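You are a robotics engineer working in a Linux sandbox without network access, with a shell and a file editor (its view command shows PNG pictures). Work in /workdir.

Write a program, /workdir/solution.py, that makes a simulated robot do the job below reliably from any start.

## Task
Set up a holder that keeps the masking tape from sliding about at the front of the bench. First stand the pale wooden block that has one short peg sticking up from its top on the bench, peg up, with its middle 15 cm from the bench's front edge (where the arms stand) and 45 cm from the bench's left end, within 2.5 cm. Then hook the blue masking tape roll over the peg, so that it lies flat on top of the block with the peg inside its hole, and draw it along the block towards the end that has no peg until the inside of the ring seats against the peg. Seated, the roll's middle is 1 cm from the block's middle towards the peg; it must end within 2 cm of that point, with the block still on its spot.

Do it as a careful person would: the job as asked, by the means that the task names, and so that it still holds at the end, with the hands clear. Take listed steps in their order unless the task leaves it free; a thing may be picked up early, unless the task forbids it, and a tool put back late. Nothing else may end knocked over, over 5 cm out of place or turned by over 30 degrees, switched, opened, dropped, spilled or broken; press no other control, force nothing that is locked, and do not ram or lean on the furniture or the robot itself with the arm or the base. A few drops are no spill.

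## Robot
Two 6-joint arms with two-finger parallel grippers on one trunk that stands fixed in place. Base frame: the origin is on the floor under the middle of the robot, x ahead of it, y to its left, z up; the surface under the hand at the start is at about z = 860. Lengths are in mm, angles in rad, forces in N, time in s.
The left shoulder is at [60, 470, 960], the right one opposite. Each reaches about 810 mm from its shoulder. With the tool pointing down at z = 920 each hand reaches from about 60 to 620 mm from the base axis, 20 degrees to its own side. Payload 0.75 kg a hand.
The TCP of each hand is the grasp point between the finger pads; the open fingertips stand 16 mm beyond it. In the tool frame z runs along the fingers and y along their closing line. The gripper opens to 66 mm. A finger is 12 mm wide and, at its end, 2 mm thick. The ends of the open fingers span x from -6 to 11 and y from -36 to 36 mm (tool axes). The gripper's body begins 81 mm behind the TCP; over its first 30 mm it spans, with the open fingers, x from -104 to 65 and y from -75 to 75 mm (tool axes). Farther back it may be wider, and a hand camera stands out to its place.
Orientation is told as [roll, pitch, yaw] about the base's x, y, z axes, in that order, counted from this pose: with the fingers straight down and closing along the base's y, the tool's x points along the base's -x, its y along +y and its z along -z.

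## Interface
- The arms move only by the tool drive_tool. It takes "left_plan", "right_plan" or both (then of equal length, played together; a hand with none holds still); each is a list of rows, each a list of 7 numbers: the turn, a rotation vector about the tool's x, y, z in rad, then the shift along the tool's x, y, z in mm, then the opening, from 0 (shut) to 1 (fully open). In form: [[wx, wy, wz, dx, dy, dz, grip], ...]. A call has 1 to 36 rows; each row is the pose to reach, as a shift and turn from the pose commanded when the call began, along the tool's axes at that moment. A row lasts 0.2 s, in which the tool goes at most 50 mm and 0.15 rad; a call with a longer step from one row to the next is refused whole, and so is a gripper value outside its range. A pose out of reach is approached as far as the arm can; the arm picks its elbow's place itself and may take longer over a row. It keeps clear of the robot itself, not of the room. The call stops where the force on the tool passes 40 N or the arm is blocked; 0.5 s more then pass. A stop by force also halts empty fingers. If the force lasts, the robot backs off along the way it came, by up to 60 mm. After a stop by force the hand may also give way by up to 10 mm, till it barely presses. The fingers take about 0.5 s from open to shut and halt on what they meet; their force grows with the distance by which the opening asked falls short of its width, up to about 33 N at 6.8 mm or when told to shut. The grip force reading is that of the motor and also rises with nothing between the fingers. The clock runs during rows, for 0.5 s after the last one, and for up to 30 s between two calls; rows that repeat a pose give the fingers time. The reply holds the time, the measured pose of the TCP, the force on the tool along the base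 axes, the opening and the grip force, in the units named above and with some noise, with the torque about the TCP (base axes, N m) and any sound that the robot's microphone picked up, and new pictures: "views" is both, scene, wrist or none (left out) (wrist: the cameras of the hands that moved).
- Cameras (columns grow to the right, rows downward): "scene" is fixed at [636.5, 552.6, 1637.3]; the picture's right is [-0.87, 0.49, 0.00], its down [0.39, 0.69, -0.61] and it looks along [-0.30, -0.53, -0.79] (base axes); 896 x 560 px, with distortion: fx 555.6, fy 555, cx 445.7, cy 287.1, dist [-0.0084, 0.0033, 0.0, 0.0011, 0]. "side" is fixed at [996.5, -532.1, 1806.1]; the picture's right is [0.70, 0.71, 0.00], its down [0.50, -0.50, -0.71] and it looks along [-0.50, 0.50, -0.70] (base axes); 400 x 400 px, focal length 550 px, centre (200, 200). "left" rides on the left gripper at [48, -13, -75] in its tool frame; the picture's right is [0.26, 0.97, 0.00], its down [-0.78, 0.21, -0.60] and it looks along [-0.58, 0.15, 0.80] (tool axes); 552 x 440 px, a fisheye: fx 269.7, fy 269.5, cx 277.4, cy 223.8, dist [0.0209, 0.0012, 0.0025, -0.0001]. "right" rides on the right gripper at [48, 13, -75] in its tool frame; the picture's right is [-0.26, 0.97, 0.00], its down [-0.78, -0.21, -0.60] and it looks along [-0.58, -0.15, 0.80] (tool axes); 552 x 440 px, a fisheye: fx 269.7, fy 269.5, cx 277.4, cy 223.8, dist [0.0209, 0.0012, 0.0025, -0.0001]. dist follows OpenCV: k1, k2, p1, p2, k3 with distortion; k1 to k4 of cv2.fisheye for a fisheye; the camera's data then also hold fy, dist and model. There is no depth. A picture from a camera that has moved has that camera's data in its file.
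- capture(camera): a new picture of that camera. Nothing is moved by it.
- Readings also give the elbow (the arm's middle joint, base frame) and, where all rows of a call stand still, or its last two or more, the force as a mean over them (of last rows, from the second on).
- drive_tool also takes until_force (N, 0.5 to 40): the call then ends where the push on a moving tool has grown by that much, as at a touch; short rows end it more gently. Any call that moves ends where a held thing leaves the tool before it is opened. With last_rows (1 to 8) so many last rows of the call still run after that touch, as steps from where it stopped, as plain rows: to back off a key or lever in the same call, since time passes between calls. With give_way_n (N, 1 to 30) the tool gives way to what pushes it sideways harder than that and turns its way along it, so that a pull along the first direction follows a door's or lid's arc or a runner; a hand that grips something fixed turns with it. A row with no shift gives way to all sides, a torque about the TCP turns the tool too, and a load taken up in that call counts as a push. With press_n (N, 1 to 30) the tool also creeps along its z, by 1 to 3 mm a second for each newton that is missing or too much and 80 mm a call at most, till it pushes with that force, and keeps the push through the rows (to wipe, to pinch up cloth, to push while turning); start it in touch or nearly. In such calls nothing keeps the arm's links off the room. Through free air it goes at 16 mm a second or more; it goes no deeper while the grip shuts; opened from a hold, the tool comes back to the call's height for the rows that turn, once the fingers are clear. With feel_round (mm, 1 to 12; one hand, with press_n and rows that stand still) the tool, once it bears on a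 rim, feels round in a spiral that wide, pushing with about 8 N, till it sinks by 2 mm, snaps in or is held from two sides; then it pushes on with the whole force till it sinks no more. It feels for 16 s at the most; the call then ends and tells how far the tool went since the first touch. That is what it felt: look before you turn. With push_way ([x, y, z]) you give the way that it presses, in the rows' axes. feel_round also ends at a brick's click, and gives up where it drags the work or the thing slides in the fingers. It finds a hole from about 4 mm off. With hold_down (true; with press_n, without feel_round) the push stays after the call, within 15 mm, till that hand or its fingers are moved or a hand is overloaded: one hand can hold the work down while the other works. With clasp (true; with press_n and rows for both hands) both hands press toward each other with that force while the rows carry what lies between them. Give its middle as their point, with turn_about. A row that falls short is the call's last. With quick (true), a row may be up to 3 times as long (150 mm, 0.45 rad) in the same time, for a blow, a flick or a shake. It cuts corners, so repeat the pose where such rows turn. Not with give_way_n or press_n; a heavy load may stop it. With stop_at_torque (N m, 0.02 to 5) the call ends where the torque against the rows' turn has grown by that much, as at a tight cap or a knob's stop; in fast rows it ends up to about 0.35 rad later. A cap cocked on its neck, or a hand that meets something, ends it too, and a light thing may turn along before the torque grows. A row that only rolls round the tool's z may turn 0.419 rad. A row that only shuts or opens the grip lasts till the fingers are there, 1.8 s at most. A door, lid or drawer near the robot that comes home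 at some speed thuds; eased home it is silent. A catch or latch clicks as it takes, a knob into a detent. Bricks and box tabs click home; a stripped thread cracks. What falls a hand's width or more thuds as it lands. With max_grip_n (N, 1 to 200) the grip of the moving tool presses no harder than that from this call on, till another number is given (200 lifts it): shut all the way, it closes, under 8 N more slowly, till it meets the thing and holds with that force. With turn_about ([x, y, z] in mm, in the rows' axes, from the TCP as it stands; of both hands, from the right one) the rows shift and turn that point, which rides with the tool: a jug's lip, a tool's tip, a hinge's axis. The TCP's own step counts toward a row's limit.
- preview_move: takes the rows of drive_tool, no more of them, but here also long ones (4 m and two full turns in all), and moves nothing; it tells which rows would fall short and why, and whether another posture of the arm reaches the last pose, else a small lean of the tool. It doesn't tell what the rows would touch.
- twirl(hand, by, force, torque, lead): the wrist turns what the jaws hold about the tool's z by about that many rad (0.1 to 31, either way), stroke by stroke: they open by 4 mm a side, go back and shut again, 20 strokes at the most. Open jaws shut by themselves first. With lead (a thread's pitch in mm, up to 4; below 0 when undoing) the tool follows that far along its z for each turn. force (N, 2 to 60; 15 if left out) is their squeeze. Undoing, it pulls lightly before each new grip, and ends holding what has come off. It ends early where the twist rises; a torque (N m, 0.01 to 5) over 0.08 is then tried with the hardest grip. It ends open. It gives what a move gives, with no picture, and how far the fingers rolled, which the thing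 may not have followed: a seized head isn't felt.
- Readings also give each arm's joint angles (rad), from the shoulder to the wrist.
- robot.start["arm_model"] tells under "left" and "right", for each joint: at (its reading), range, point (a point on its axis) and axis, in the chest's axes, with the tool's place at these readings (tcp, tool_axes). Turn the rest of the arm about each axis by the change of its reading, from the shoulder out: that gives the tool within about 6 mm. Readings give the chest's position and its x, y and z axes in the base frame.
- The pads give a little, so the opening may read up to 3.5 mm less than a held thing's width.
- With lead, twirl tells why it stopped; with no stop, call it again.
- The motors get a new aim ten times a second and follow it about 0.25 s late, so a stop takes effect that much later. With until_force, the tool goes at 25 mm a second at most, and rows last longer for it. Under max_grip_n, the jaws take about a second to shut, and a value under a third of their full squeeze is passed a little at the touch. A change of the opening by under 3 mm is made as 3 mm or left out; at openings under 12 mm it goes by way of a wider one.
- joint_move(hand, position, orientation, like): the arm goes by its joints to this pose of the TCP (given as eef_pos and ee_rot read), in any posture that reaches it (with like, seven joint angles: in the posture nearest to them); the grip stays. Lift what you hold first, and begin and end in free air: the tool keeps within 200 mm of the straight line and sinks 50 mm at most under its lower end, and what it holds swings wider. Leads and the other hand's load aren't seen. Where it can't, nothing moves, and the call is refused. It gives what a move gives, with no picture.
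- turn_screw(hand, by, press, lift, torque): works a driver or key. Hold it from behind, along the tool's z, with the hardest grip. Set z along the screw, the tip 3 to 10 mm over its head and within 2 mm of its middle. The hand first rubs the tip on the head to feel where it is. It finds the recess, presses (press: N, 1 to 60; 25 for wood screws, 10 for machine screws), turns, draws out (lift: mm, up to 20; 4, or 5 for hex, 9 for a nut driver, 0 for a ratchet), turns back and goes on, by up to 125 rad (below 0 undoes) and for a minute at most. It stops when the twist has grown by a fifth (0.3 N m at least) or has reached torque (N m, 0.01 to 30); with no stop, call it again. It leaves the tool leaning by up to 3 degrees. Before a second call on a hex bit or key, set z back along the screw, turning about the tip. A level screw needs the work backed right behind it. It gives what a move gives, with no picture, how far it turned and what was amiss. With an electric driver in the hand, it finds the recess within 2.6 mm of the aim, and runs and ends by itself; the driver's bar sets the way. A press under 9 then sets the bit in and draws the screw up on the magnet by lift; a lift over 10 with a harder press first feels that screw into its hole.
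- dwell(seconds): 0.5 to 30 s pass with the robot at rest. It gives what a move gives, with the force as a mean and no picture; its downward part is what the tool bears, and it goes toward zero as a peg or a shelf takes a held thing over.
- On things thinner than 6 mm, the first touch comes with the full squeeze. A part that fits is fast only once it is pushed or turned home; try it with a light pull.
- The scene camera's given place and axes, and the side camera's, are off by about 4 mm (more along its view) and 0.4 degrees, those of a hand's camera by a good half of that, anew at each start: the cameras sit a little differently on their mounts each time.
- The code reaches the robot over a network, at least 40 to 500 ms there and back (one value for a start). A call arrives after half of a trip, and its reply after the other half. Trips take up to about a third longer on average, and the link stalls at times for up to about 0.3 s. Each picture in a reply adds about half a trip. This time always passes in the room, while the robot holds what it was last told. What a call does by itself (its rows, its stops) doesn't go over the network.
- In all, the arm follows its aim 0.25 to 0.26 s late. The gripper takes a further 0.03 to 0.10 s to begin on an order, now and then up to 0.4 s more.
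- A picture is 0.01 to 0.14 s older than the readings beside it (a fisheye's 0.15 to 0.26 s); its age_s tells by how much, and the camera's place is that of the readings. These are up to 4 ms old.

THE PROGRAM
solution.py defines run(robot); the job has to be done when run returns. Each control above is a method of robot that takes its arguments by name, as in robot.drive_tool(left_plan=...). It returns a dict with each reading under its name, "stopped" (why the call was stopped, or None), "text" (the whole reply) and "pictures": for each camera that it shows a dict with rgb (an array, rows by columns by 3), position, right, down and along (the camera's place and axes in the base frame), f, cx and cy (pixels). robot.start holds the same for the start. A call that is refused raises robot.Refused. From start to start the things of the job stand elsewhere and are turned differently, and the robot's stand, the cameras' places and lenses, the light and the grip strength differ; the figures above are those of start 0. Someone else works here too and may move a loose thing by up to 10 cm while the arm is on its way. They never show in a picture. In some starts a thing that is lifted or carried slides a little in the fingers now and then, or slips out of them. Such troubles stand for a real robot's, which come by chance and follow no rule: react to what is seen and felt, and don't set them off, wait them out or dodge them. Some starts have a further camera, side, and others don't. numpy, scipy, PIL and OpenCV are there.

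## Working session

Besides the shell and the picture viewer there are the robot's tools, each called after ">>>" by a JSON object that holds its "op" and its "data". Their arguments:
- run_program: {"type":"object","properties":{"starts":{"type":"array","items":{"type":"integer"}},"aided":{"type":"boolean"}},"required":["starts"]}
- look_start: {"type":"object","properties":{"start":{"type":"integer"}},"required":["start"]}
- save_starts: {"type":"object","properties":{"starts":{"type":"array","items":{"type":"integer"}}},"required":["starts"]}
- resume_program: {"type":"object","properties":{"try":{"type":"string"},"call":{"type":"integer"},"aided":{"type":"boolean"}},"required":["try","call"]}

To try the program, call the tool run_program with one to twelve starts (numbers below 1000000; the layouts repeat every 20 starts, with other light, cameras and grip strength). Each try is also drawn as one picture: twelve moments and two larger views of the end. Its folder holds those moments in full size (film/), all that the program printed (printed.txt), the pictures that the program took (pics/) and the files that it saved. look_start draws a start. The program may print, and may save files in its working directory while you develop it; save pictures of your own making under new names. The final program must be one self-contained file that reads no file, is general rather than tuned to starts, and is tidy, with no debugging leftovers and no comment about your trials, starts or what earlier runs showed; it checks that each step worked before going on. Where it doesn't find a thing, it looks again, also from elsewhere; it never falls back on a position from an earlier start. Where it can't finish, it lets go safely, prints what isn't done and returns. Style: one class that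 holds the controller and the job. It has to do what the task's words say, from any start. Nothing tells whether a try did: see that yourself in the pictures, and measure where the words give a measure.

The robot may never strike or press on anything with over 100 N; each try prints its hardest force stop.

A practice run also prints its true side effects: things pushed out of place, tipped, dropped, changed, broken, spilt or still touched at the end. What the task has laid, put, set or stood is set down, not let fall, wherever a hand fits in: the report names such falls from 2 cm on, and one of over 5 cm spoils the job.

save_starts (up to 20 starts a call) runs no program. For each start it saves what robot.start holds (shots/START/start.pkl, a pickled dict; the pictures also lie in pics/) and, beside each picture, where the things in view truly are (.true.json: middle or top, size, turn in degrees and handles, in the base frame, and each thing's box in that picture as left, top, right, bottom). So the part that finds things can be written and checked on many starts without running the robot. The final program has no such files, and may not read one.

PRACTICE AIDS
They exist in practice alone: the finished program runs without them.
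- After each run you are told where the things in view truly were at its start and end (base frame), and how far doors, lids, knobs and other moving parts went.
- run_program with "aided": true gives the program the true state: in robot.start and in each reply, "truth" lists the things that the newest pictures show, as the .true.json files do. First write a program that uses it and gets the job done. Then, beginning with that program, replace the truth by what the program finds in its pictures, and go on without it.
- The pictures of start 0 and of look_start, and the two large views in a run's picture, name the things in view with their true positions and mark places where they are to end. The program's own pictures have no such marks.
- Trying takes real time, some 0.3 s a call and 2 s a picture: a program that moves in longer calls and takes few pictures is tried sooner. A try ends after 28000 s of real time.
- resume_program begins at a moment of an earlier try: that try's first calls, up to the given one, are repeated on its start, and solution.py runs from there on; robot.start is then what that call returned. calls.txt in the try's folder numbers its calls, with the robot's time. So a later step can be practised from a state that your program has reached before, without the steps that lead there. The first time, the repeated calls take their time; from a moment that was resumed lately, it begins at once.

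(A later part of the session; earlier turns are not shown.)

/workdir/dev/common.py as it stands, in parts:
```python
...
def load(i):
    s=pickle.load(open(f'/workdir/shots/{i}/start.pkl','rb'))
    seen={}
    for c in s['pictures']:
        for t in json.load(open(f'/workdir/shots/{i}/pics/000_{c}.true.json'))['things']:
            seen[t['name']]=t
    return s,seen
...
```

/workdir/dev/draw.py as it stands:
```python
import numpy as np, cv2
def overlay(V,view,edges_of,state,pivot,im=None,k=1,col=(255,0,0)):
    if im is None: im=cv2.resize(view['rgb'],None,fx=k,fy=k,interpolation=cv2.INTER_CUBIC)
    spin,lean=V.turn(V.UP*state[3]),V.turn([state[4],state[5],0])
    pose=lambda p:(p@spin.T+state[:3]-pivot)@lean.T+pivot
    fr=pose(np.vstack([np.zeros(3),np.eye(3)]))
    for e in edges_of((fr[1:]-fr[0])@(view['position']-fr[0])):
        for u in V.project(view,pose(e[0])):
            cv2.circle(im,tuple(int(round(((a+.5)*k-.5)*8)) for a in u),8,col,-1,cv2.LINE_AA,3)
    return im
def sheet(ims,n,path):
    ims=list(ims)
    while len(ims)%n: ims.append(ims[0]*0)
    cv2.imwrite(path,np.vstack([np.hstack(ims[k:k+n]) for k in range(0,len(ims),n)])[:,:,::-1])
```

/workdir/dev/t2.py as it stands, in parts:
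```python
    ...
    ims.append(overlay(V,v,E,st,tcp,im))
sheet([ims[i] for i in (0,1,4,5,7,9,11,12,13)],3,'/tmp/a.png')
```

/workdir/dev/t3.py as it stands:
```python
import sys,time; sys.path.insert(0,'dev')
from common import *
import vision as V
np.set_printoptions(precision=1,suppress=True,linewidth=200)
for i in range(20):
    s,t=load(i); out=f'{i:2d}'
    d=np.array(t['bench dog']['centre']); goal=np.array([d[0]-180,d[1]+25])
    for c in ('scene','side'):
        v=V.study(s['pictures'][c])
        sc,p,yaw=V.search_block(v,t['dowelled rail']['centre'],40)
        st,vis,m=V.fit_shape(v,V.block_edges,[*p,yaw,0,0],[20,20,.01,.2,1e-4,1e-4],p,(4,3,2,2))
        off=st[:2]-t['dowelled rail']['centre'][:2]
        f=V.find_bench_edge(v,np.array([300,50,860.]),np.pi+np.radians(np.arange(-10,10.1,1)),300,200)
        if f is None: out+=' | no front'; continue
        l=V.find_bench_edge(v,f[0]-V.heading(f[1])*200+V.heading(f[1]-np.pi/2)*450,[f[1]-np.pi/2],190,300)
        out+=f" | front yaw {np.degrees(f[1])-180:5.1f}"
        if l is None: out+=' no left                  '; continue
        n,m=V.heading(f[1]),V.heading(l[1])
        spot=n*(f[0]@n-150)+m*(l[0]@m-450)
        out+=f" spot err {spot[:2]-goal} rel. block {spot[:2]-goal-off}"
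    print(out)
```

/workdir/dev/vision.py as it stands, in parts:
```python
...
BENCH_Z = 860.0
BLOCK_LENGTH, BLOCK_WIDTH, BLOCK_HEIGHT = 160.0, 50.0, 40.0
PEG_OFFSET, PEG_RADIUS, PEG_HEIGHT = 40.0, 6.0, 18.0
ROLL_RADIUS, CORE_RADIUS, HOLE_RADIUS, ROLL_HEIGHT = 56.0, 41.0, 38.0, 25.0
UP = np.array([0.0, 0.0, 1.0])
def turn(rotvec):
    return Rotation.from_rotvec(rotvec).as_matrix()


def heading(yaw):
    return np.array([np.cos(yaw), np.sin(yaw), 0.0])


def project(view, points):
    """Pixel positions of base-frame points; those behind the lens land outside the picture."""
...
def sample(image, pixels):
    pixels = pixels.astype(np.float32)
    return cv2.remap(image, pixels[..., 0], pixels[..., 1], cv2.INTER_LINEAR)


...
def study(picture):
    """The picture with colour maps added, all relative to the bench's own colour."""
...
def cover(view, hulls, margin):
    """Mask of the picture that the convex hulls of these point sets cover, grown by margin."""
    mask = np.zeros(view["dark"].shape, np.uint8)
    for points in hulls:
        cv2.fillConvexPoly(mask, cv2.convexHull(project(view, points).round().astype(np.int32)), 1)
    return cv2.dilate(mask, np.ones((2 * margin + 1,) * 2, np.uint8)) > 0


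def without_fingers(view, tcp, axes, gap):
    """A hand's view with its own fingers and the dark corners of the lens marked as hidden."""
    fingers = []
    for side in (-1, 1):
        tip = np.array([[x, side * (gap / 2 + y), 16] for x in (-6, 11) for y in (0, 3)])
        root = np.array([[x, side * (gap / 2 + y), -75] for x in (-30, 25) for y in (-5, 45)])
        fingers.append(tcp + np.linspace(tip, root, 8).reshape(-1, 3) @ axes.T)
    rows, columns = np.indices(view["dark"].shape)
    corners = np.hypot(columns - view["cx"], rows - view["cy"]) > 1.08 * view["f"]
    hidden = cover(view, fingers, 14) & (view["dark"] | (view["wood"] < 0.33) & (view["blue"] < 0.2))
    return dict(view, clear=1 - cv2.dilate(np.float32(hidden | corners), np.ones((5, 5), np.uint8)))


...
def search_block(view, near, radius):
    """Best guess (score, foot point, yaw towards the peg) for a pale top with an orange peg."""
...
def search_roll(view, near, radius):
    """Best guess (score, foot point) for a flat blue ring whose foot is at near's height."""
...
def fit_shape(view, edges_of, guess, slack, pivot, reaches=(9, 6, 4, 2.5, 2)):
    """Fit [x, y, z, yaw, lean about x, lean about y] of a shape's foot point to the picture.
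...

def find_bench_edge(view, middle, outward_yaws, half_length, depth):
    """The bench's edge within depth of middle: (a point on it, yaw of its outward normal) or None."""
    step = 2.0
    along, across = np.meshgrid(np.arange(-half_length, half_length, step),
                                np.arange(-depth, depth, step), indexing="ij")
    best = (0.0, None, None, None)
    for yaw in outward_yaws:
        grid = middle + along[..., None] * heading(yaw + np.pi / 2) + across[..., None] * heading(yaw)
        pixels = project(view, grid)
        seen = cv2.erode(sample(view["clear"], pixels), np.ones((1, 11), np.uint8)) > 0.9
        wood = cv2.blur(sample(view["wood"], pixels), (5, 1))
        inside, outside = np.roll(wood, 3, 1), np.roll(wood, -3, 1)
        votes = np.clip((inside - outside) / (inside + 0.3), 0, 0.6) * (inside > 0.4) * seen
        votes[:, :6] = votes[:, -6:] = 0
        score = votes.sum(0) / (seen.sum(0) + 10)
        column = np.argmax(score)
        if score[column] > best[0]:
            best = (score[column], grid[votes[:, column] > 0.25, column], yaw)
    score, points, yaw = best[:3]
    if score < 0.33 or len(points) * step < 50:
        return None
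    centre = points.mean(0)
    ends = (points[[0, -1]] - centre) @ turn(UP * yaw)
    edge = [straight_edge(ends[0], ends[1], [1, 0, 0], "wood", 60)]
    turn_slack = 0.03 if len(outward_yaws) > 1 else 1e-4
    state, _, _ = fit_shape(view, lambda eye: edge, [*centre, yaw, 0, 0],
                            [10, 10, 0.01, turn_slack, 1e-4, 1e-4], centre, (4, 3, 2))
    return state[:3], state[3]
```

```bash
cd /workdir && python3 - <<'EOF'
s=open('dev/vision.py').read()
a=s.index('def find_bench_edge(')
s=s[:a]+'''def find_bench_edge(view, middle, outward_yaws, half_length, depth):
    """The bench's edge within depth of middle: (a point on it, yaw of its outward normal) or None."""
    step = 2.0
    along, across = np.meshgrid(np.arange(-half_length, half_length, step),
                                np.arange(-depth, depth, step), indexing="ij")
    best = (0.0, None, None)
    for yaw in outward_yaws:
        grid = middle + along[..., None] * heading(yaw + np.pi / 2) + across[..., None] * heading(yaw)
        pixels = project(view, grid)
        seen = cv2.erode(sample(view["clear"], pixels), np.ones((1, 11), np.uint8)) > 0.9
        wood = cv2.blur(sample(view["wood"], pixels), (3, 1))
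        inside, outside = np.roll(wood, 2, 1), np.roll(wood, -2, 1)
        votes = np.clip((inside - outside) / (inside + 0.3), 0, 0.6) * (inside > 0.4) * seen
        votes[:, :6] = votes[:, -6:] = 0
        score = votes.sum(0) / (seen.sum(0) + 10)
        column = np.argmax(score)
        if score[column] > best[0]:
            best = (score[column], grid[votes[:, column] > 0.25, column], yaw)
    score, points, yaw = best
    if score < 0.3 or len(points) * step < 50:
        return None
    centre = points.mean(0)
    offsets = (points - centre) @ turn(UP * yaw)
    edge = (offsets, np.tile([0, 1, 0], (len(points), 1)), np.tile([1, 0, 0], (len(points), 1)), "wood")
    yaw_slack = 0.03 if len(outward_yaws) > 1 else 1e-4
    state, _, _ = fit_shape(view, lambda eye: [edge], [*centre, yaw, 0, 0],
                            [10, 10, 0.01, yaw_slack, 1e-4, 1e-4], centre, (4, 3, 2))
    return state[:3], state[3]
'''
s=s.replace('''def without_fingers(''','''def without_roll(view, foot, lean):
    """The view with whatever lies behind the roll's wall marked as hidden."""
    circle = np.array([heading(angle) for angle in np.linspace(0, 2 * np.pi, 48)])

    def rim(radius, height):
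        return foot + (radius * circle + UP * height) @ lean.T

    body = cover(view, [np.vstack([rim(ROLL_RADIUS + 1, 0), rim(ROLL_RADIUS + 1, ROLL_HEIGHT)])], 1)
    hole = cover(view, [rim(HOLE_RADIUS - 1, 0)], 0) & cover(view, [rim(HOLE_RADIUS - 1, ROLL_HEIGHT)], 0)
    return dict(view, clear=view["clear"] * ~(body & ~hole))


def without_fingers(''')
open('dev/vision.py','w').write(s)
EOF
sed -i 's/np.arange(-10,10.1,1)/np.arange(-10,10.1,.5)/' dev/t3.py; python3 dev/t3.py | sed -n '1p;3p;8p;9p;13p;17p;20p'
cat > dev/job.py <<'EOF'


DOWN = np.diag([-1.0, 1.0, -1.0])
FULL_GAP, TIP_LENGTH = 66.0, 16.0
WALL_RADIUS = (ROLL_RADIUS + HOLE_RADIUS) / 2
SEAT = HOLE_RADIUS - PEG_RADIUS
PARKED = {"left": np.array([270.0, 400.0, 1080.0]), "right": np.array([270.0, -400.0, 1080.0])}


def wrap(angle):
    return (angle + np.pi) % (2 * np.pi) - np.pi


def tool_axes(yaw, tilt=0.0):
    return turn(UP * yaw) @ turn([0, -tilt, 0]) @ DOWN


def lean_of(state):
    return turn([state[4], state[5], 0])


def flat(vector):
    return float(np.hypot(vector[0], vector[1]))


class Job:
    def __init__(self, robot):
        self.robot = robot
        self.reading = dict(robot.start)
        self.aim = {hand: self.axes(hand) for hand in PARKED}
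        self.gap = dict.fromkeys(PARKED, FULL_GAP)

    def tcp(self, hand):
        return np.array(self.reading[hand + "_eef_pos"])

    def axes(self, hand):
        return Rotation.from_euler("xyz", self.reading[hand + "_ee_rot"]).as_matrix() @ DOWN

    def shift(self, hand, offset, spin=(0, 0, 0), step=30.0, rest=0):
        offset, spin = self.aim[hand].T @ offset, self.aim[hand].T @ spin
        count = int(min(max(np.linalg.norm(offset) / step, np.linalg.norm(spin) / 0.12) + 1, 36 - rest))
        shares = [*np.arange(1, count + 1) / count, *[1.0] * rest]
        rows = [[*(spin * s).tolist(), *(offset * s).tolist(), self.gap[hand] / FULL_GAP] for s in shares]
        reply = self.robot.drive_tool(**{hand + "_plan": rows})
        self.reading.update(reply)
        self.aim[hand] = self.axes(hand) if reply["stopped"] else self.aim[hand] @ turn(spin)
        if reply["stopped"]:
            print("STOPPED", reply["stopped"])
        return not reply["stopped"]

    def move(self, hand, position, axes, within=2.0, step=30.0, tries=8):
        for _ in range(tries):
            offset = position - self.tcp(hand)
            spin = Rotation.from_matrix(axes @ self.axes(hand).T).as_rotvec()
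            if np.linalg.norm(offset) < within and np.linalg.norm(spin) < 0.01 * within:
                break
            if not self.shift(hand, offset, spin, step):
                return False
        return True

    def grip(self, hand, gap):
        self.gap[hand] = gap
        self.shift(hand, np.zeros(3), rest=2)
        return self.reading[hand + "_finger_gap"]

    def lower(self, hand, position, axes):
        """Go straight down to position in shrinking steps; False if something is in the way."""
        stalled = 0.0
        while (height := self.tcp(hand)[2] - position[2]) > 1.0:
            drop = min(height, max(0.5 * height, 6.0), 20.0)
            target = position + UP * (height - drop)
            spin = Rotation.from_matrix(axes @ self.axes(hand).T).as_rotvec()
            if not self.shift(hand, target - self.tcp(hand), spin, 10.0):
                return False
            sunk = height - (self.tcp(hand)[2] - position[2])
            stalled = stalled + drop - sunk if sunk < 0.5 * drop else 0.0
            if stalled > 28:
                return False
        return True

    def set_down(self, hand, position, axes):
        self.lower(hand, position + UP * 4, axes)
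        stalled = 0.0
        while stalled < 7 and self.tcp(hand)[2] > position[2] - 10:
            before = self.tcp(hand)[2]
            self.shift(hand, -3 * UP)
            sunk = before - self.tcp(hand)[2]
            stalled = stalled + 3 - sunk if sunk < 1.5 else 0.0
            print("   set_down", np.round(self.tcp(hand) - position, 1), round(stalled, 1))
        self.shift(hand, UP * stalled)

    def rise(self, hand, height):
        return self.move(hand, self.tcp(hand) + UP * height, self.axes(hand), 5.0, 15.0)

    def park(self, hand):
        self.move(hand, np.array([*self.tcp(hand)[:2], max(1000.0, self.tcp(hand)[2])]), self.axes(hand), 15.0)
        self.move(hand, PARKED[hand], DOWN, 20.0, 45.0)

    def stretch(self, hand, position, axes):
        points = np.array(self.robot.start["arm_model"][hand]["point"])
        tcp = self.robot.start["arm_model"][hand]["tcp"]
        wrist = position - axes[:, 2] * np.linalg.norm(tcp - points[5])
        return (np.linalg.norm(wrist - self.reading["chest position"] - points[1])
                / (np.linalg.norm(points[3] - points[1]) + np.linalg.norm(points[5] - points[3])))

    def least_tilt(self, hand, poses):
        for tilt in np.radians(np.arange(0, 31, 5)):
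            if all(self.stretch(hand, position, tool_axes(yaw, tilt)) < 0.97 for position, yaw in poses):
                return tilt
        return None

    def view(self, camera):
        view = study(self.robot.capture(camera=camera)["pictures"][camera])
        if camera in PARKED:
            view = without_fingers(view, self.tcp(camera), self.axes(camera), self.reading[camera + "_finger_gap"])
        return view

    def see(self, hand, thing, guess, radius, view=None):
        view = view or self.view(hand)
        tcp = self.tcp(hand)
        back = lean_of(guess).T
        level = dict(view, position=tcp + back @ (view["position"] - tcp),
                     **{key: back @ view[key] for key in ("right", "down", "along")})
        if thing == "block":
            score, foot, yaw = search_block(level, guess[:3], radius)
            edges, slack = block_edges, [25, 25, 8, 0.2, 0.07, 0.07]
        else:
            (score, foot), yaw = search_roll(level, guess[:3], radius), 0.0
            edges, slack = roll_edges, [25, 25, 8, 1e-4, 0.07, 0.07]
        state, visible, matched = fit_shape(view, edges, [*foot[:2], guess[2], yaw, *guess[4:]], slack, tcp)
        print(f"  see {thing} {score:.2f} {visible:.2f} {matched:.2f}", np.round(state[:3], 1), np.round(np.degrees(state[3:]), 1))
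        self.robot.mark(thing, state, tcp)
        return state if matched > 0.7 and visible > 0.25 else None

    def line_up(self, hand, thing, state, grip_pose, gap):
        height, first = 120.0, None
        self.gap[hand] = gap
        for _ in range(8):
            position, axes = grip_pose(state)
            self.move(hand, position + UP * height, axes, 8.0 if height > 100 else 3.0)
            seen = self.see(hand, thing, state, 140)
            if seen is None:
                return None, None
            moved = flat(seen - state)
            state = seen
            first = seen if first is None else first
            if height < 100 and moved < 4:
                return state, first
            if height < 100 and moved > 20:
                self.rise(hand, 50)
            height = 120.0 if moved > 20 else 58.0
        return None, None

    def survey(self):
        view = self.view("scene")
        score, foot, yaw = search_block(view, [420, 0], 420)
        block, _, m = fit_shape(view, block_edges, [*foot, yaw, 0, 0], [20, 20, .01, .2, 1e-4, 1e-4], foot, (4, 3, 2, 2))
        score2, foot = search_roll(view, np.array([420, 100, BENCH_Z]), 450)
        roll, _, m2 = fit_shape(view, roll_edges, [*foot, 0, 0, 0], [20, 20, .01, 1e-4, 1e-4, 1e-4], foot, (4, 3, 2, 2))
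        print("survey", round(score, 2), round(m, 2), np.round(block[:2]), round(np.degrees(block[3])), round(score2, 2), round(m2, 2), np.round(roll[:2]))
        return view, block, roll

    def move_block(self, block, spot, spot_yaw):
        best = None
        for hand, forward in (("right", np.pi), ("left", 0.0)):
            for share in np.linspace(1, 0.2, 17):
                end = block[:3] + share * (spot - block[:3])
                end_yaw = block[3] + share * wrap(spot_yaw - block[3])
                tilt = self.least_tilt(hand, [(block[:3] + UP * 90, block[3] + forward), (end + UP * 70, end_yaw + forward)])
                if tilt is not None:
                    if best is None or (share, -tilt) > best[0]:
                        best = ((share, -tilt), hand, forward, tilt, end, end_yaw)
                    break
        _, hand, forward, tilt, end, end_yaw = best
        print("move_block", hand, best[0], np.round(end))

        def grip_pose(state):
            return state[:3] + UP * 29, lean_of(state) @ tool_axes(state[3] + forward, tilt)

        state, first = self.line_up(hand, "block", block, grip_pose, FULL_GAP)
        if state is None:
            return self.park(hand)
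        position, axes = grip_pose(state)
        print("lower", self.lower(hand, position, axes), np.round(self.tcp(hand) - position, 1))
        self.view(hand)
        print("gap", self.grip(hand, 0.0))
        gripped = self.tcp(hand) - position
        self.rise(hand, 35)
        self.view(hand)
        target = state.copy()
        target[:2] = first[:2] + end[:2] - block[:2]
        target[3] = first[3] + end_yaw - block[3]
        position, axes = grip_pose(target)
        position = position + UP * gripped[2]
        self.move(hand, position + UP * 35, axes, 5.0, 20.0)
        self.view(hand)
        self.set_down(hand, position, axes)
        self.view(hand)
        self.grip(hand, FULL_GAP)
        self.view(hand)
        self.rise(hand, 70)
        self.view(hand)
        self.park(hand)

    def hook_roll(self, block, roll):
        hand = "left"
        yaw = block[3] + np.pi / 2
        side = heading(yaw + np.pi / 2)
        over = block[:3] - side * 28 + side * WALL_RADIUS
        tilt = self.least_tilt(hand, [(roll[:3] + side * WALL_RADIUS + UP * 85, yaw), (over + UP * 95, yaw)])
        tilt = np.radians(30) if tilt is None else tilt
        print("hook tilt", np.degrees(tilt))

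        def grip_pose(state):
            return state[:3] + side * WALL_RADIUS + UP * 23, lean_of(state) @ tool_axes(yaw, tilt)

        state, first = self.line_up(hand, "roll", roll, grip_pose, 46.0)
        if state is None:
            return self.park(hand)
        position, axes = grip_pose(state)
        print("lower", self.lower(hand, position, axes), np.round(self.tcp(hand) - position, 1))
        self.see(hand, "roll", state, 20)
        print("gap", self.grip(hand, 0.0))
        self.see(hand, "roll", state, 20)
        foot_in_hand = lambda: self.tcp(hand) - side * WALL_RADIUS - UP * 23
        self.rise(hand, 35)
        self.see(hand, "roll", np.r_[foot_in_hand(), state[3:]], 20)
        block = np.r_[block[:3] + first[:3] - roll[:3], block[3], state[4:]]
        self.rise(hand, 42)
        self.move(hand, np.r_[over[:2] + (first - roll)[:2], self.tcp(hand)[2]], axes, 4.0, 20.0)

        def both(block, foot):
            view = self.view(hand)
            ring = self.see(hand, "roll", np.r_[foot, 0, state[4:]], 20, view)
            tcp = self.tcp(hand)
            foot = tcp + lean_of(ring) @ (ring[:3] - tcp)
            seen = self.see(hand, "block", block, 30, without_roll(view, foot, lean_of(ring)))
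            block = block if seen is None else seen
            foot = tcp + lean_of(block).T @ (foot - tcp)
            print("  ring on block", np.round((foot - block[:3]) @ turn(UP * block[3]), 1), np.round(np.degrees(ring[4:] - block[4:]), 1))
            return block, foot

        for height in (72.0, 66.0):
            block, foot = both(block, foot_in_hand())
            goal = block[:3] + heading(block[3]) * 28 + UP * height
            self.move(hand, self.tcp(hand) + goal - foot, axes, 2.5)
        block, foot = both(block, foot_in_hand())
        goal = block[:3] + heading(block[3]) * 28 + UP * BLOCK_HEIGHT
        self.set_down(hand, self.tcp(hand) + goal - foot, axes)
        block, foot = both(block, foot_in_hand())
        self.grip(hand, 28.0)
        block, foot = both(block, foot)
        position = np.r_[self.tcp(hand)[:2], block[2] + BLOCK_HEIGHT + 28]
        self.move(hand, position, axes, 1.5, tries=12)
        for _ in range(8):
            position = position - heading(block[3]) * 4.0
            self.move(hand, position, axes, 1.5, tries=3)
            print("  draw", np.round(self.tcp(hand) - position, 1))
            block, foot = both(block, np.r_[foot_in_hand()[:2], block[2] + BLOCK_HEIGHT])
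        self.move(hand, position + heading(block[3]) * 5, axes, 2.0, tries=3)
        self.grip(hand, 40.0)
        self.rise(hand, 50)
        both(block, foot)
        self.park(hand)

    def run(self):
        for hand in PARKED:
            self.park(hand)
        view, block, roll = self.survey()
        front = find_bench_edge(view, np.array([300, 50, BENCH_Z]), np.pi + np.radians(np.arange(-10, 10.1, .5)), 300, 200)
        n = heading(front[1])
        m = heading(front[1] - np.pi / 2)
        left = find_bench_edge(view, front[0] - n * 200 + m * 450, [front[1] - np.pi / 2], 190, 300)
        if left is None:
            side = self.view("side")
            _, foot = search_roll(side, roll[:3], 50)
            left = find_bench_edge(side, front[0] - n * 200 + m * 450, [front[1] - np.pi / 2], 190, 300)
            left = (left[0] + roll[:3] - foot, left[1])
        spot = n * (front[0] @ n - 150) + m * (left[0] @ m - 450) + UP * BENCH_Z
        print("spot", spot)
        for _ in range(3):
            if flat(block[:3] - spot) < 9:
                break
            self.move_block(block, spot, front[1] + np.pi / 2)
            view, block, roll = self.survey()
        self.hook_roll(block, roll)
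        self.survey()
        self.view("side")


def run(robot):
    Job(robot).run()
EOF
cat > dev/shim.py <<'EOF'


import pickle as _pickle
class _Log:
    def __init__(s, robot):
        s._r = robot; s.start = robot.start; s.Refused = robot.Refused; s.log = [("start", {}, robot.start)]
    def mark(s, *a):
        s.log.append(("mark", a, {}))
    def __getattr__(s, name):
        def call(**k):
            rep = getattr(s._r, name)(**k)
            s.log.append((name, k, rep))
            if name == "capture":
                T = {t["name"]: t for t in rep.get("truth") or []}
                n = sum(1 for e in s.log if e[0] not in ("start", "mark"))
                print("  #", n, k["camera"], *[f'{w.split()[-1]} {T[w]["centre"]} y{T[w].get("yaw")} t{T[w].get("tilt")}' for w in ("dowelled rail", "masking tape") if w in T])
            return rep
        return call
_run = run
def run(robot):
    r = _Log(robot)
    try:
        _run(r)
    finally:
        _pickle.dump(r.log, open("log.pkl", "wb"))
EOF
cat dev/vision.py dev/job.py dev/shim.py > solution.py
```

```text
 0 | front yaw   0.2 no left                   | front yaw  -0.6 spot err [  9.2 -10.4] rel. block [ 2.  -6.5]
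 2 | front yaw   0.6 spot err [15.7 -4.8] rel. block [-1. -8.] | front yaw  -0.1 no left                  
 7 | front yaw   0.3 spot err [-0.   1.4] rel. block [-0.5  1.4] | front yaw   0.1 spot err [ 2.  -4.4] rel. block [-0.9 -2.1]
 8 | front yaw   0.1 no left                   | front yaw  -0.1 spot err [5.2 1.5] rel. block [ 0.6 -2.4]
12 | front yaw  -1.4 spot err [ -1.3 -10.5] rel. block [-4.6 -2.6] | front yaw   0.1 spot err [-1.5 -1.3] rel. block [-3.3  1.5]
16 | front yaw   0.3 no left                   | front yaw  -0.2 spot err [-3.5 -6. ] rel. block [ 0.  -2.1]
19 | front yaw   0.5 no left                   | front yaw   0.1 spot err [-0.7  0.3] rel. block [-0.7 -1.5]
```

>>> {"op": "run_program", "data": {"starts": [1], "aided": true}}

```text
start 1: the program crashed; ended at 95 s after 82 calls; force stops 0; side effects: none; picture: runs/003_start1/film.png
truly, at the start (base frame, mm): dowelled rail middle [354.0, -218.0, 880.0], turned -90.0 degrees; front of the bench top [400.0, -500.0, 860.0], turned -90.0 degrees; masking tape middle [436.0, 247.0, 872.0], turned -89.0 degrees; dowel peg middle [354.0, -258.0, 900.0], slid to 0.0 (shut 0.0, open 18.0); bench dog middle [600.0, 25.0, 886.0], turned -90.0 degrees; pine lid panel middle [551.0, -175.0, 868.0], turned -90.0 degrees; walnut panel middle [546.0, -365.0, 868.0], turned -90.0 degrees
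truly, at the end (base frame, mm): dowelled rail middle [354.0, -218.0, 880.0], turned -90.0 degrees; front of the bench top [400.0, -500.0, 860.0], turned -90.0 degrees; masking tape middle [396.0, -82.0, 872.0], turned -87.0 degrees; dowel peg middle [354.0, -258.0, 900.0], slid to 0.0 (shut 0.0, open 18.0); pine lid panel middle [551.0, -175.0, 868.0], turned -90.0 degrees; bench dog middle [600.0, 25.0, 886.0], turned -90.0 degrees; sanding block middle [521.0, -515.0, 875.0], turned -19.0 degrees; walnut panel middle [546.0, -365.0, 868.0], turned -90.0 degrees; oil dish middle [506.0, -620.0, 875.0], turned -82.0 degrees; top drawer unit drawer middle [508.0, -270.0, 650.0], slid to 0.0 (shut 0.0, open 445.0); oil brush middle [624.0, -560.0, 868.0], turned 85.0 degrees
truly, parts that move: dowel peg slides from 0 (shut) to 18 (open) mm: 0 at the start, 0 to 0 on the way, 0 at the end; top drawer unit drawer slides from 0 (shut) to 445 (open) mm: 0 at the start, 0 to 0 on the way, 0 at the end
5 -2.2]
gap 18.3
  # 44 left rail [354.0, -218.0, 880.0] y-90.0 t0 tape [478.0, 200.0, 873.0] y-84.0 t0
  see roll 0.38 0.42 1.00 [471.4 186.6 862.4] [-0.   0.4 -2. ]
  # 47 left rail [354.0, -218.0, 880.0] y-90.0 t0 tape [477.0, 198.0, 908.0] y-84.0 t1
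  see roll 0.38 0.42 1.00 [471.7 185.9 898. ] [-0.  -0.3 -2.9]
  # 57 left rail [354.0, -218.0, 880.0] y-90.0 t0 tape [399.0, -101.0, 967.0] y-86.0 t3
  see roll 0.27 0.43 1.00 [ 392.6 -112.5  955.8] [-0.  -1.6 -5.1]
  see block 0.00 0.00 0.00 [ 322.6 -227.3  860.1] [-180.     1.    -2.7]
  ring on block [-113.9   41.    97.9] [-2.6 -2.5]
  # 66 left rail [354.0, -218.0, 880.0] y-90.0 t0 tape [393.0, -105.0, 965.0] y-86.0 t2
  see roll 0.27 0.43 1.00 [ 386.6 -115.9  952.9] [-0.  -1.7 -4.9]
  see block 0.00 0.06 0.67 [ 384.  -227.1  859.9] [-5.3  1.1 -2.5]
  ring on block [-110.5   34.9   95. ] [-2.6 -2.3]
  # 75 left rail [354.0, -218.0, 880.0] y-90.0 t0 tape [388.0, -108.0, 963.0] y-86.0 t3
  see roll 0.26 0.43 1.00 [ 381.4 -119.2  950.9] [-0.  -1.9 -4.8]
  see block 0.00 0.01 1.00 [ 374.7 -231.3  860.1] [-11.8   1.   -2.7]
  ring on block [-107.1   29.7   93.2] [-2.9 -2.1]
   set_down [ 27.9 133.7  48. ] 7.3
  # 80 left rail [354.0, -218.0, 880.0] y-90.0 t0 tape [384.0, -107.0, 937.0] y-85.0 t0
  see roll 0.33 0.39 1.00 [ 377.3 -118.3  926.1] [ 0.   0.3 -3.6]
  see block 0.16 0.18 0.55 [ 361.3 -196.8  860.2] [32.5  1.7 -1.5]
  ring on block [-108.8   25.    66.6] [-0.7 -0.9]
  # 82 left rail [354.0, -218.0, 880.0] y-90.0 t0 tape [396.0, -82.0, 872.0] y-87.0 t0
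  see roll 0.05 0.55 0.09 [ 384.2 -142.4  926.1] [-0.   5.8 -3.5]
Traceback (most recent call last):
  File "solution.py", line 605, in run
    _run(r)
    ~~~~^^^
  File "solution.py", line 582, in run
    Job(robot).run()
    ~~~~~~~~~~~~~~^^
  File "solution.py", line 576, in run
    self.hook_roll(block, roll)
    ~~~~~~~~~~~~~~^^^^^^^^^^^^^
  File "solution.py", line 542, in hook_roll
    block, foot = both(block, foot)
                  ~~~~^^^^^^^^^^^^^
  File "solution.py", line 526, in both
    foot = tcp + lean_of(ring) @ (ring[:3] - tcp)
                 ~~~~~~~^^^^^^
  File "solution.py", line 309, in lean_of
    return turn([state[4], state[5], 0])
                 ~~~~~^^^
TypeError: 'NoneType' object is not subscriptable
```

```bash
cd /workdir && head -32 runs/003_start1/printed.txt | cut -c1-200; cat > dev/pics.py <<'EOF'
import sys,pickle,cv2,numpy as np; sys.path.insert(0,'/workdir/dev')
import vision as V
from draw import *
L=pickle.load(open(f'/workdir/runs/{sys.argv[1]}/log.pkl','rb'))
want=[int(a) for a in sys.argv[2:]]
ims={};n=0
for name,k,r in L:
    if name not in('start','mark'): n+=1
    if name=='capture':
        p=r['pictures'][k['camera']]; cur=n; view=p; ims[n]=p['rgb'].copy()
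        cv2.putText(ims[n],f'{n}',(5,22),0,.7,(255,255,0),2)
    if name=='mark':
        thing,state,pivot=k[:3]
        overlay(V,view,V.block_edges if thing=='block' else V.roll_edges,state,pivot,ims[cur],col=(255,0,0) if thing=='block' else (0,255,0))
sel=[cv2.resize(ims[i],(442,352),interpolation=cv2.INTER_AREA) for i in (want or ims)]
sheet(sel,4,'/tmp/a.png')
EOF
python3 dev/pics.py 003_start1
```

```text
  # 3 scene rail [354.0, -218.0, 880.0] y-90.0 t0 tape [436.0, 247.0, 872.0] y-89.0 t0
survey 1.0 0.96 [ 358. -210.] -90 0.78 1.0 [443. 258.]
spot [425.03965262  61.52348334 860.        ]
move_block right (np.float64(1.0), np.float64(-0.5235987755982988)) [425.  62. 860.]
  # 5 right rail [354.0, -218.0, 880.0] y-90.0 t0 tape [436.0, 247.0, 872.0] y-89.0 t0
  see block 0.57 1.00 0.26 [ 473.  -182.9  866.6] [-162.3    1.3    2.8]
  # 7 scene rail [354.0, -218.0, 880.0] y-90.0 t0 tape [436.0, 247.0, 872.0] y-89.0 t0
survey 1.0 0.95 [ 358. -211.] -90 0.78 1.0 [443. 258.]
move_block right (np.float64(1.0), np.float64(-0.5235987755982988)) [425.  62. 860.]
  # 10 right rail [354.0, -218.0, 880.0] y-90.0 t0 tape [436.0, 247.0, 872.0] y-89.0 t0
  see block 0.58 1.00 0.22 [ 476.1 -179.1  862.5] [-160.4    0.6    2.2]
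  # 12 scene rail [354.0, -218.0, 880.0] y-90.0 t0 tape [436.0, 247.0, 872.0] y-89.0 t0
survey 1.0 0.93 [ 358. -211.] -90 0.78 1.0 [443. 258.]
move_block right (np.float64(1.0), np.float64(-0.5235987755982988)) [425.  62. 860.]
  # 15 right rail [354.0, -218.0, 880.0] y-90.0 t0 tape [436.0, 247.0, 872.0] y-89.0 t0
  see block 0.57 1.00 0.23 [ 474.8 -183.   864.3] [-160.4    1.2    2.4]
  # 17 scene rail [354.0, -218.0, 880.0] y-90.0 t0 tape [436.0, 247.0, 872.0] y-89.0 t0
survey 1.0 0.95 [ 358. -211.] -90 0.78 1.0 [443. 258.]
hook tilt 29.999999999999996
  # 19 left rail [354.0, -218.0, 880.0] y-90.0 t0 tape [436.0, 247.0, 872.0] y-89.0 t0
  see roll 0.40 0.58 0.97 [437.3 241.  860.1] [-0.   0.4 -2.1]
  # 22 left rail [354.0, -218.0, 880.0] y-90.0 t0 tape [474.0, 198.0, 872.0] y-87.0 t0
  see roll 0.71 0.81 0.97 [466.5 184.6 862.6] [-0.   1.  -2.6]
  # 27 left rail [354.0, -218.0, 880.0] y-90.0 t0 tape [474.0, 198.0, 872.0] y-87.0 t0
  see roll 0.37 0.64 0.99 [472.4 187.8 862.2] [-0.   1.  -2.4]
  # 35 left rail [354.0, -218.0, 880.0] y-90.0 t0 tape [474.0, 198.0, 872.0] y-87.0 t0
  see roll 0.43 0.74 1.00 [469.6 186.5 863.8] [-0.   1.  -2.7]
lower True [-0.2  1.  -1.1]
  # 42 left rail [354.0, -218.0, 880.0] y-90.0 t0 tape [474.0, 198.0, 872.0] y-87.0 t0
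  see roll 0.21 0.51 1.00 [468.2 183.9 862.5] [-0.   0.5 -2.2]
gap 18.3
  # 44 left rail [354.0, -218.0, 880.0] y-90.0 t0 tape [478.0, 200.0, 873.0] y-84.0 t0
```

View /tmp/a.png

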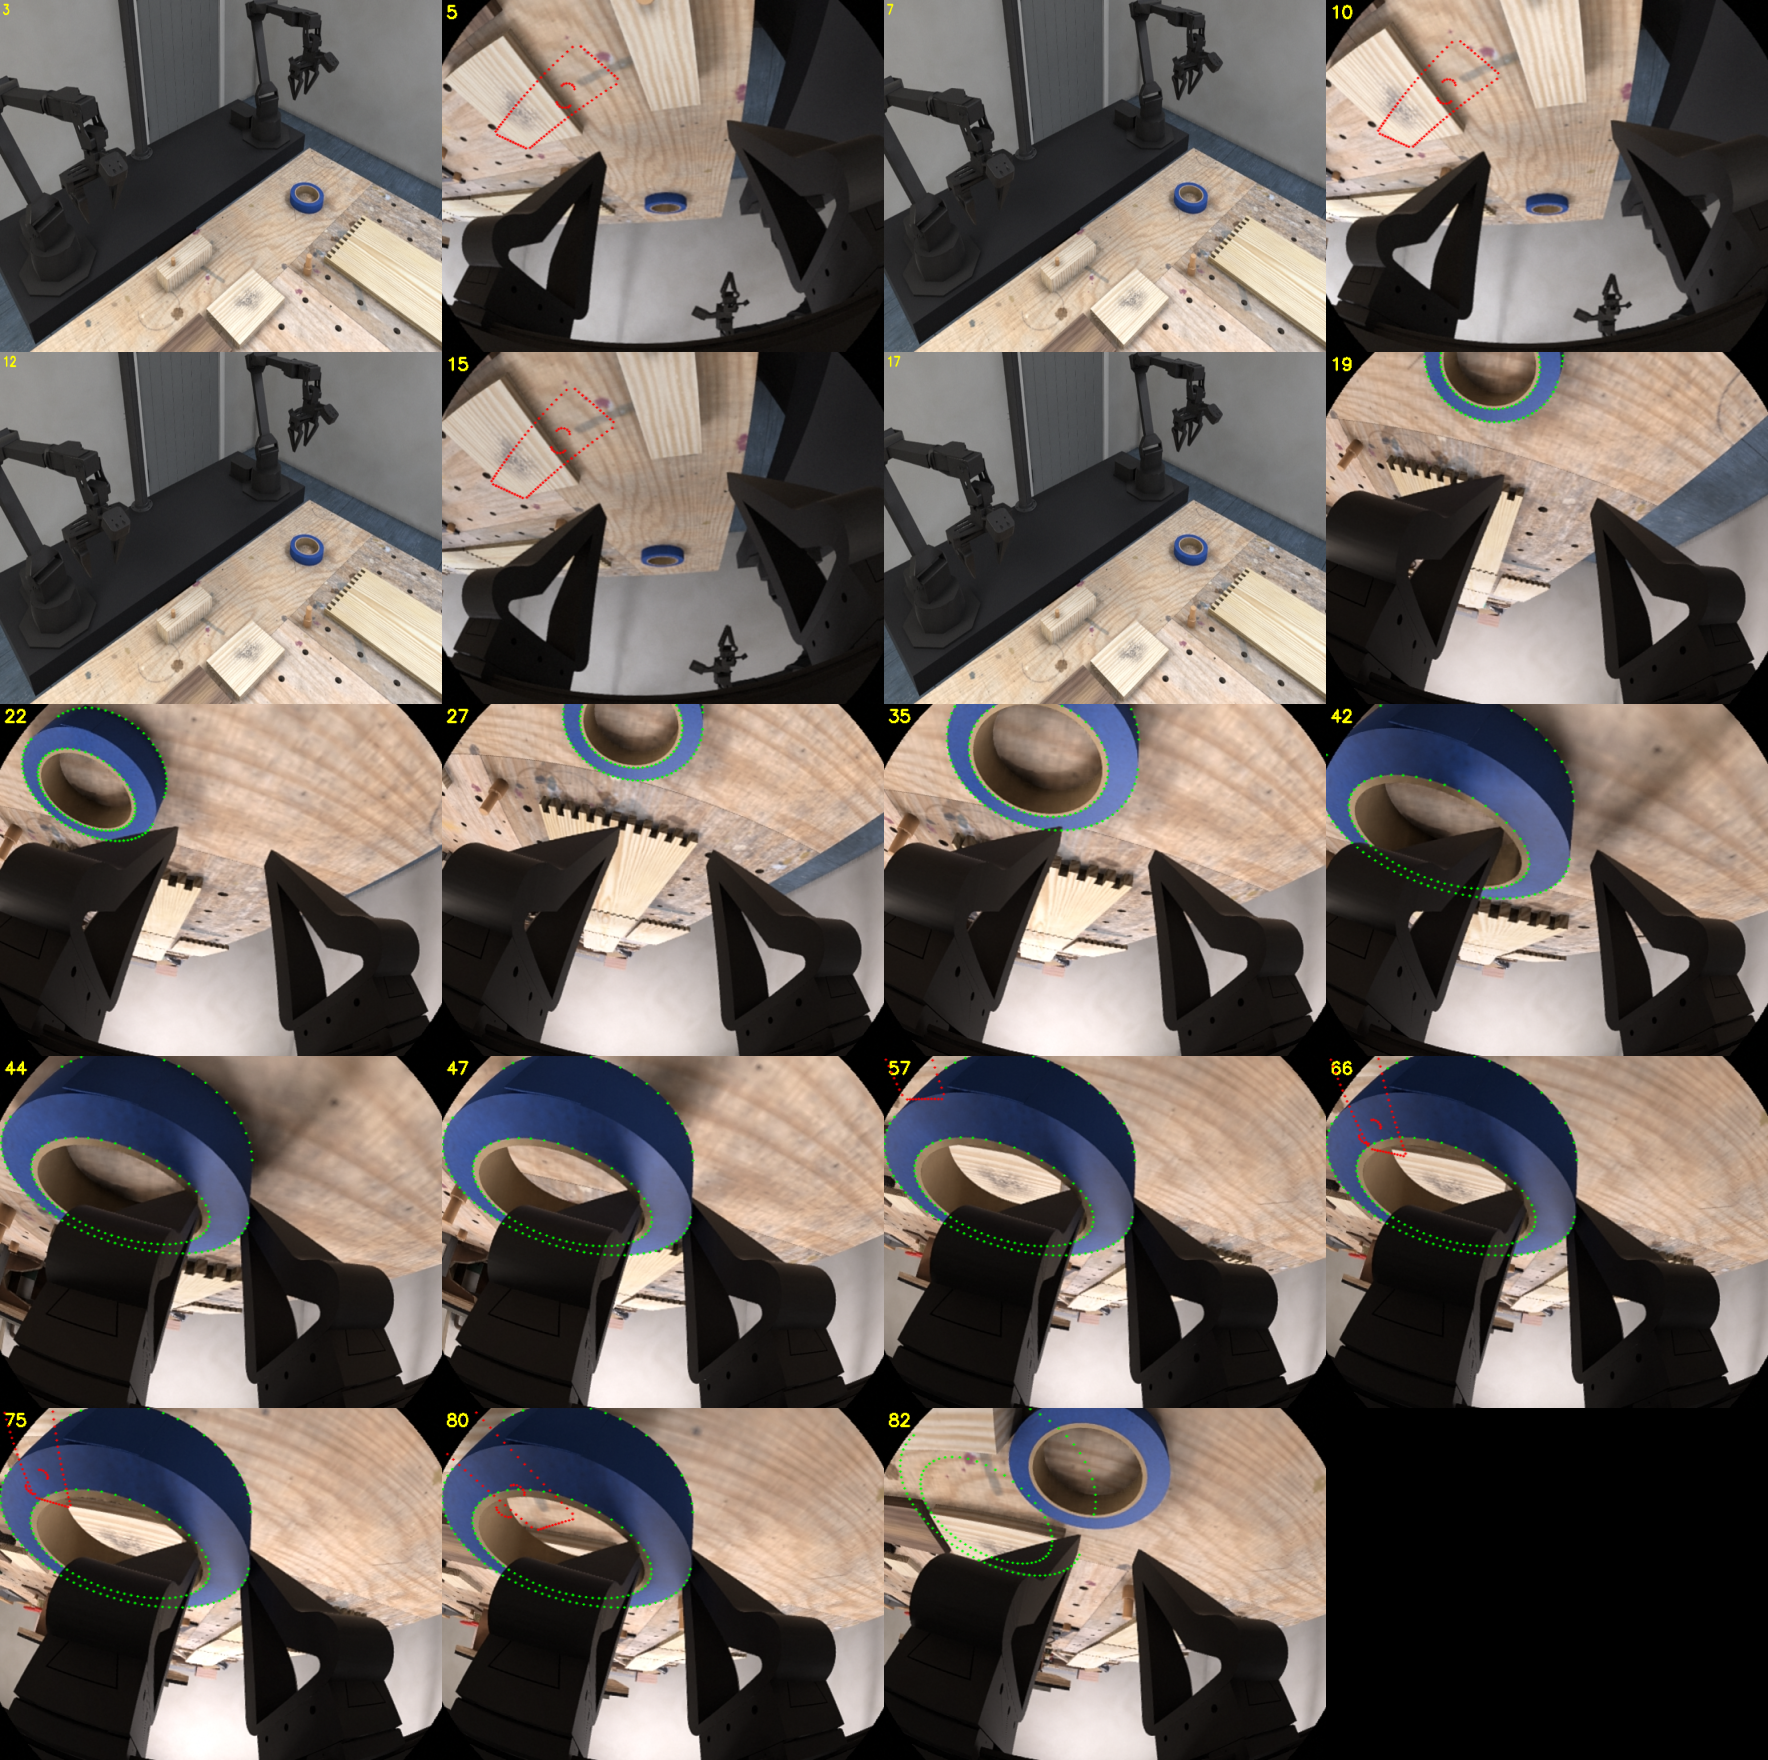

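```bash
cd /workdir && python3 - <<'EOF'
s=open('dev/job.py').read()
s=s.replace("return turn(UP * yaw) @ turn([0, -tilt, 0]) @ DOWN","return turn(UP * yaw) @ turn([0, tilt, 0]) @ DOWN")
s=s.replace("self.move(hand, PARKED[hand], DOWN, 20.0, 45.0)","self.move(hand, PARKED[hand], tool_axes(-0.8 if hand == 'left' else 0.8), 20.0, 45.0)")
s=s.replace("np.arange(0, 31, 5)","np.arange(15, 31, 5)")
s=s.replace('(("right", np.pi), ("left", 0.0))','(("right", 0.0), ("left", np.pi))')
s=s.replace('''        yaw = block[3] + np.pi / 2
        side = heading(yaw + np.pi / 2)
''','''        yaw = block[3] - np.pi / 2
        side = heading(yaw - np.pi / 2)
        pick_yaw = np.radians(-150)
        pick_side = heading(pick_yaw - np.pi / 2)
''')
s=s.replace("[(roll[:3] + side * WALL_RADIUS + UP * 85, yaw),","[(roll[:3] + pick_side * WALL_RADIUS + UP * 85, pick_yaw),")
s=s.replace("return state[:3] + side * WALL_RADIUS + UP * 23, lean_of(state) @ tool_axes(yaw, tilt)","return state[:3] + pick_side * WALL_RADIUS + UP * 23, lean_of(state) @ tool_axes(pick_yaw, tilt)")
s=s.replace("foot_in_hand = lambda: self.tcp(hand) - side * WALL_RADIUS - UP * 23","foot_in_hand = lambda: self.tcp(hand) + self.axes(hand)[:, 1] * WALL_RADIUS - UP * 23")
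s=s.replace('''        self.rise(hand, 42)
''','''        self.rise(hand, 42)
        axes = lean_of(state) @ tool_axes(yaw, tilt)
''')
s=s.replace('''        self.hook_roll(block, roll)
''','''        if flat(block[:3] - spot) < 20:
            self.hook_roll(block, roll)
''')
open('dev/job.py','w').write(s)
EOF
cat dev/vision.py dev/job.py dev/shim.py > solution.py
```

```text
(no output)
```

>>> {"op": "run_program", "data": {"starts": [1], "aided": true}}

```text
start 1: the program ran to its end; ended at 169 s after 162 calls; force stops 0; side effects: none; picture: runs/004_start1/film.png
truly, at the start (base frame, mm): dowelled rail middle [354.0, -218.0, 880.0], turned -90.0 degrees; front of the bench top [400.0, -500.0, 860.0], turned -90.0 degrees; masking tape middle [436.0, 247.0, 872.0], turned -89.0 degrees; dowel peg middle [354.0, -258.0, 900.0], slid to 0.0 (shut 0.0, open 18.0); bench dog middle [600.0, 25.0, 886.0], turned -90.0 degrees; pine lid panel middle [551.0, -175.0, 868.0], turned -90.0 degrees; walnut panel middle [546.0, -365.0, 868.0], turned -90.0 degrees
truly, at the end (base frame, mm): dowelled rail middle [423.0, 64.0, 880.0], turned -90.0 degrees; front of the bench top [400.0, -500.0, 860.0], turned -90.0 degrees; masking tape middle [425.0, 57.0, 912.0], turned -116.0 degrees; sanding block middle [521.0, -515.0, 875.0], turned -19.0 degrees; walnut panel middle [546.0, -365.0, 868.0], turned -90.0 degrees; oil dish middle [506.0, -620.0, 875.0], turned -82.0 degrees; pine lid panel middle [551.0, -175.0, 868.0], turned -90.0 degrees; oil brush middle [624.0, -560.0, 868.0], turned 85.0 degrees
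truly, parts that move: dowel peg slides from 0 (shut) to 18 (open) mm: 0 at the start, 0 to 0 on the way, 0 at the end; top drawer unit drawer slides from 0 (shut) to 445 (open) mm: 0 at the start, 0 to 0 on the way, 0 at the end
.7  2.1 39.1] [0.8 0.2]
  draw [-0.2 -0.1  1.4]
  # 134 left rail [422.0, 50.0, 880.0] y-90.0 t0 tape [424.0, 33.0, 912.0] y-116.0 t0
  see roll 0.58 0.57 1.00 [416.8  22.4 899. ] [-0.   0.  -3.4]
  see block 0.56 0.33 0.93 [415.6  40.8 859.4] [-92.8  -0.6  -3. ]
  ring on block [17.9  2.3 39.1] [ 0.6 -0.4]
  draw [0.9 0.8 0.1]
  # 137 left rail [422.0, 50.0, 880.0] y-90.0 t0 tape [425.0, 38.0, 912.0] y-116.0 t0
  see roll 0.57 0.58 0.99 [417.1  27.1 898.6] [-0.   0.2 -3.3]
  see block 0.50 0.31 0.94 [414.5  40.5 858.9] [-92.9  -0.3  -2.9]
  ring on block [13.1  3.5 39.3] [ 0.5 -0.4]
  draw [-0.4  0.  -0.6]
  # 139 left rail [422.0, 50.0, 880.0] y-90.0 t0 tape [425.0, 41.0, 912.0] y-116.0 t0
  see roll 0.56 0.58 0.99 [417.   30.1 898.8] [-0.   0.2 -3.3]
  see block 0.50 0.30 0.93 [414.6  40.5 859. ] [-92.8  -0.3  -3. ]
  ring on block [10.1  3.  39.4] [ 0.5 -0.3]
  draw [-1.1 -1.   0.2]
  # 142 left rail [422.0, 52.0, 880.0] y-90.0 t0 tape [424.0, 44.0, 912.0] y-115.0 t0
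  see roll 0.57 0.58 0.99 [416.3  33.2 899.1] [-0.   0.2 -3.3]
  see block 0.50 0.29 0.90 [414.6  41.4 859.5] [-93.   -0.1  -2.8]
  ring on block [ 8.   2.4 39.4] [ 0.3 -0.5]
  draw [0.4 2.1 0.4]
  # 146 left rail [423.0, 59.0, 880.0] y-90.0 t0 tape [426.0, 51.0, 912.0] y-116.0 t0
  see roll 0.56 0.58 0.99 [417.7  40.2 899. ] [-0.   0.1 -3.3]
  see block 0.48 0.30 0.92 [415.7  48.4 859.4] [-92.9  -0.2  -2.9]
  ring on block [ 8.   2.6 39.3] [ 0.3 -0.4]
  draw [-0.3 -0.4  0. ]
  # 149 left rail [423.0, 60.0, 880.0] y-90.0 t0 tape [425.0, 52.0, 912.0] y-116.0 t0
  see roll 0.56 0.59 0.96 [417.2  41.5 899. ] [-0.   0.2 -3.3]
  see block 0.47 0.29 0.91 [415.6  49.7 859.2] [-92.9  -0.1  -2.9]
  ring on block [ 7.9  2.2 39.4] [ 0.4 -0.3]
  draw [-1.1 -0.2  0. ]
  # 151 left rail [423.0, 64.0, 880.0] y-90.0 t0 tape [425.0, 56.0, 912.0] y-116.0 t0
  see roll 0.56 0.58 0.99 [416.7  45.8 899. ] [-0.   0.2 -3.3]
  see block 0.48 0.30 0.89 [415.6  53.8 859.2] [-92.8  -0.3  -3.1]
  ring on block [ 7.8  1.6 39.4] [ 0.5 -0.2]
  # 158 left rail [423.0, 64.0, 880.0] y-90.0 t0 tape [425.0, 57.0, 912.0] y-116.0 t0
  see roll 0.68 0.75 1.00 [418.3  46.8 899.3] [-0.   0.1 -3.1]
  see block 0.58 0.37 0.94 [416.6  55.1 859.9] [-92.4  -0.2  -3.5]
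  ring on block [ 7.8  1.4 39.1] [0.3 0.5]
  # 161 scene rail [423.0, 64.0, 880.0] y-90.0 t0 tape [425.0, 57.0, 912.0] y-116.0 t0
survey 0.68 0.4 [658. 101.] -103 0.66 0.64 [399. 107.]
  # 162 side rail [423.0, 64.0, 880.0] y-90.0 t0 tape [425.0, 57.0, 912.0] y-116.0 t0
```

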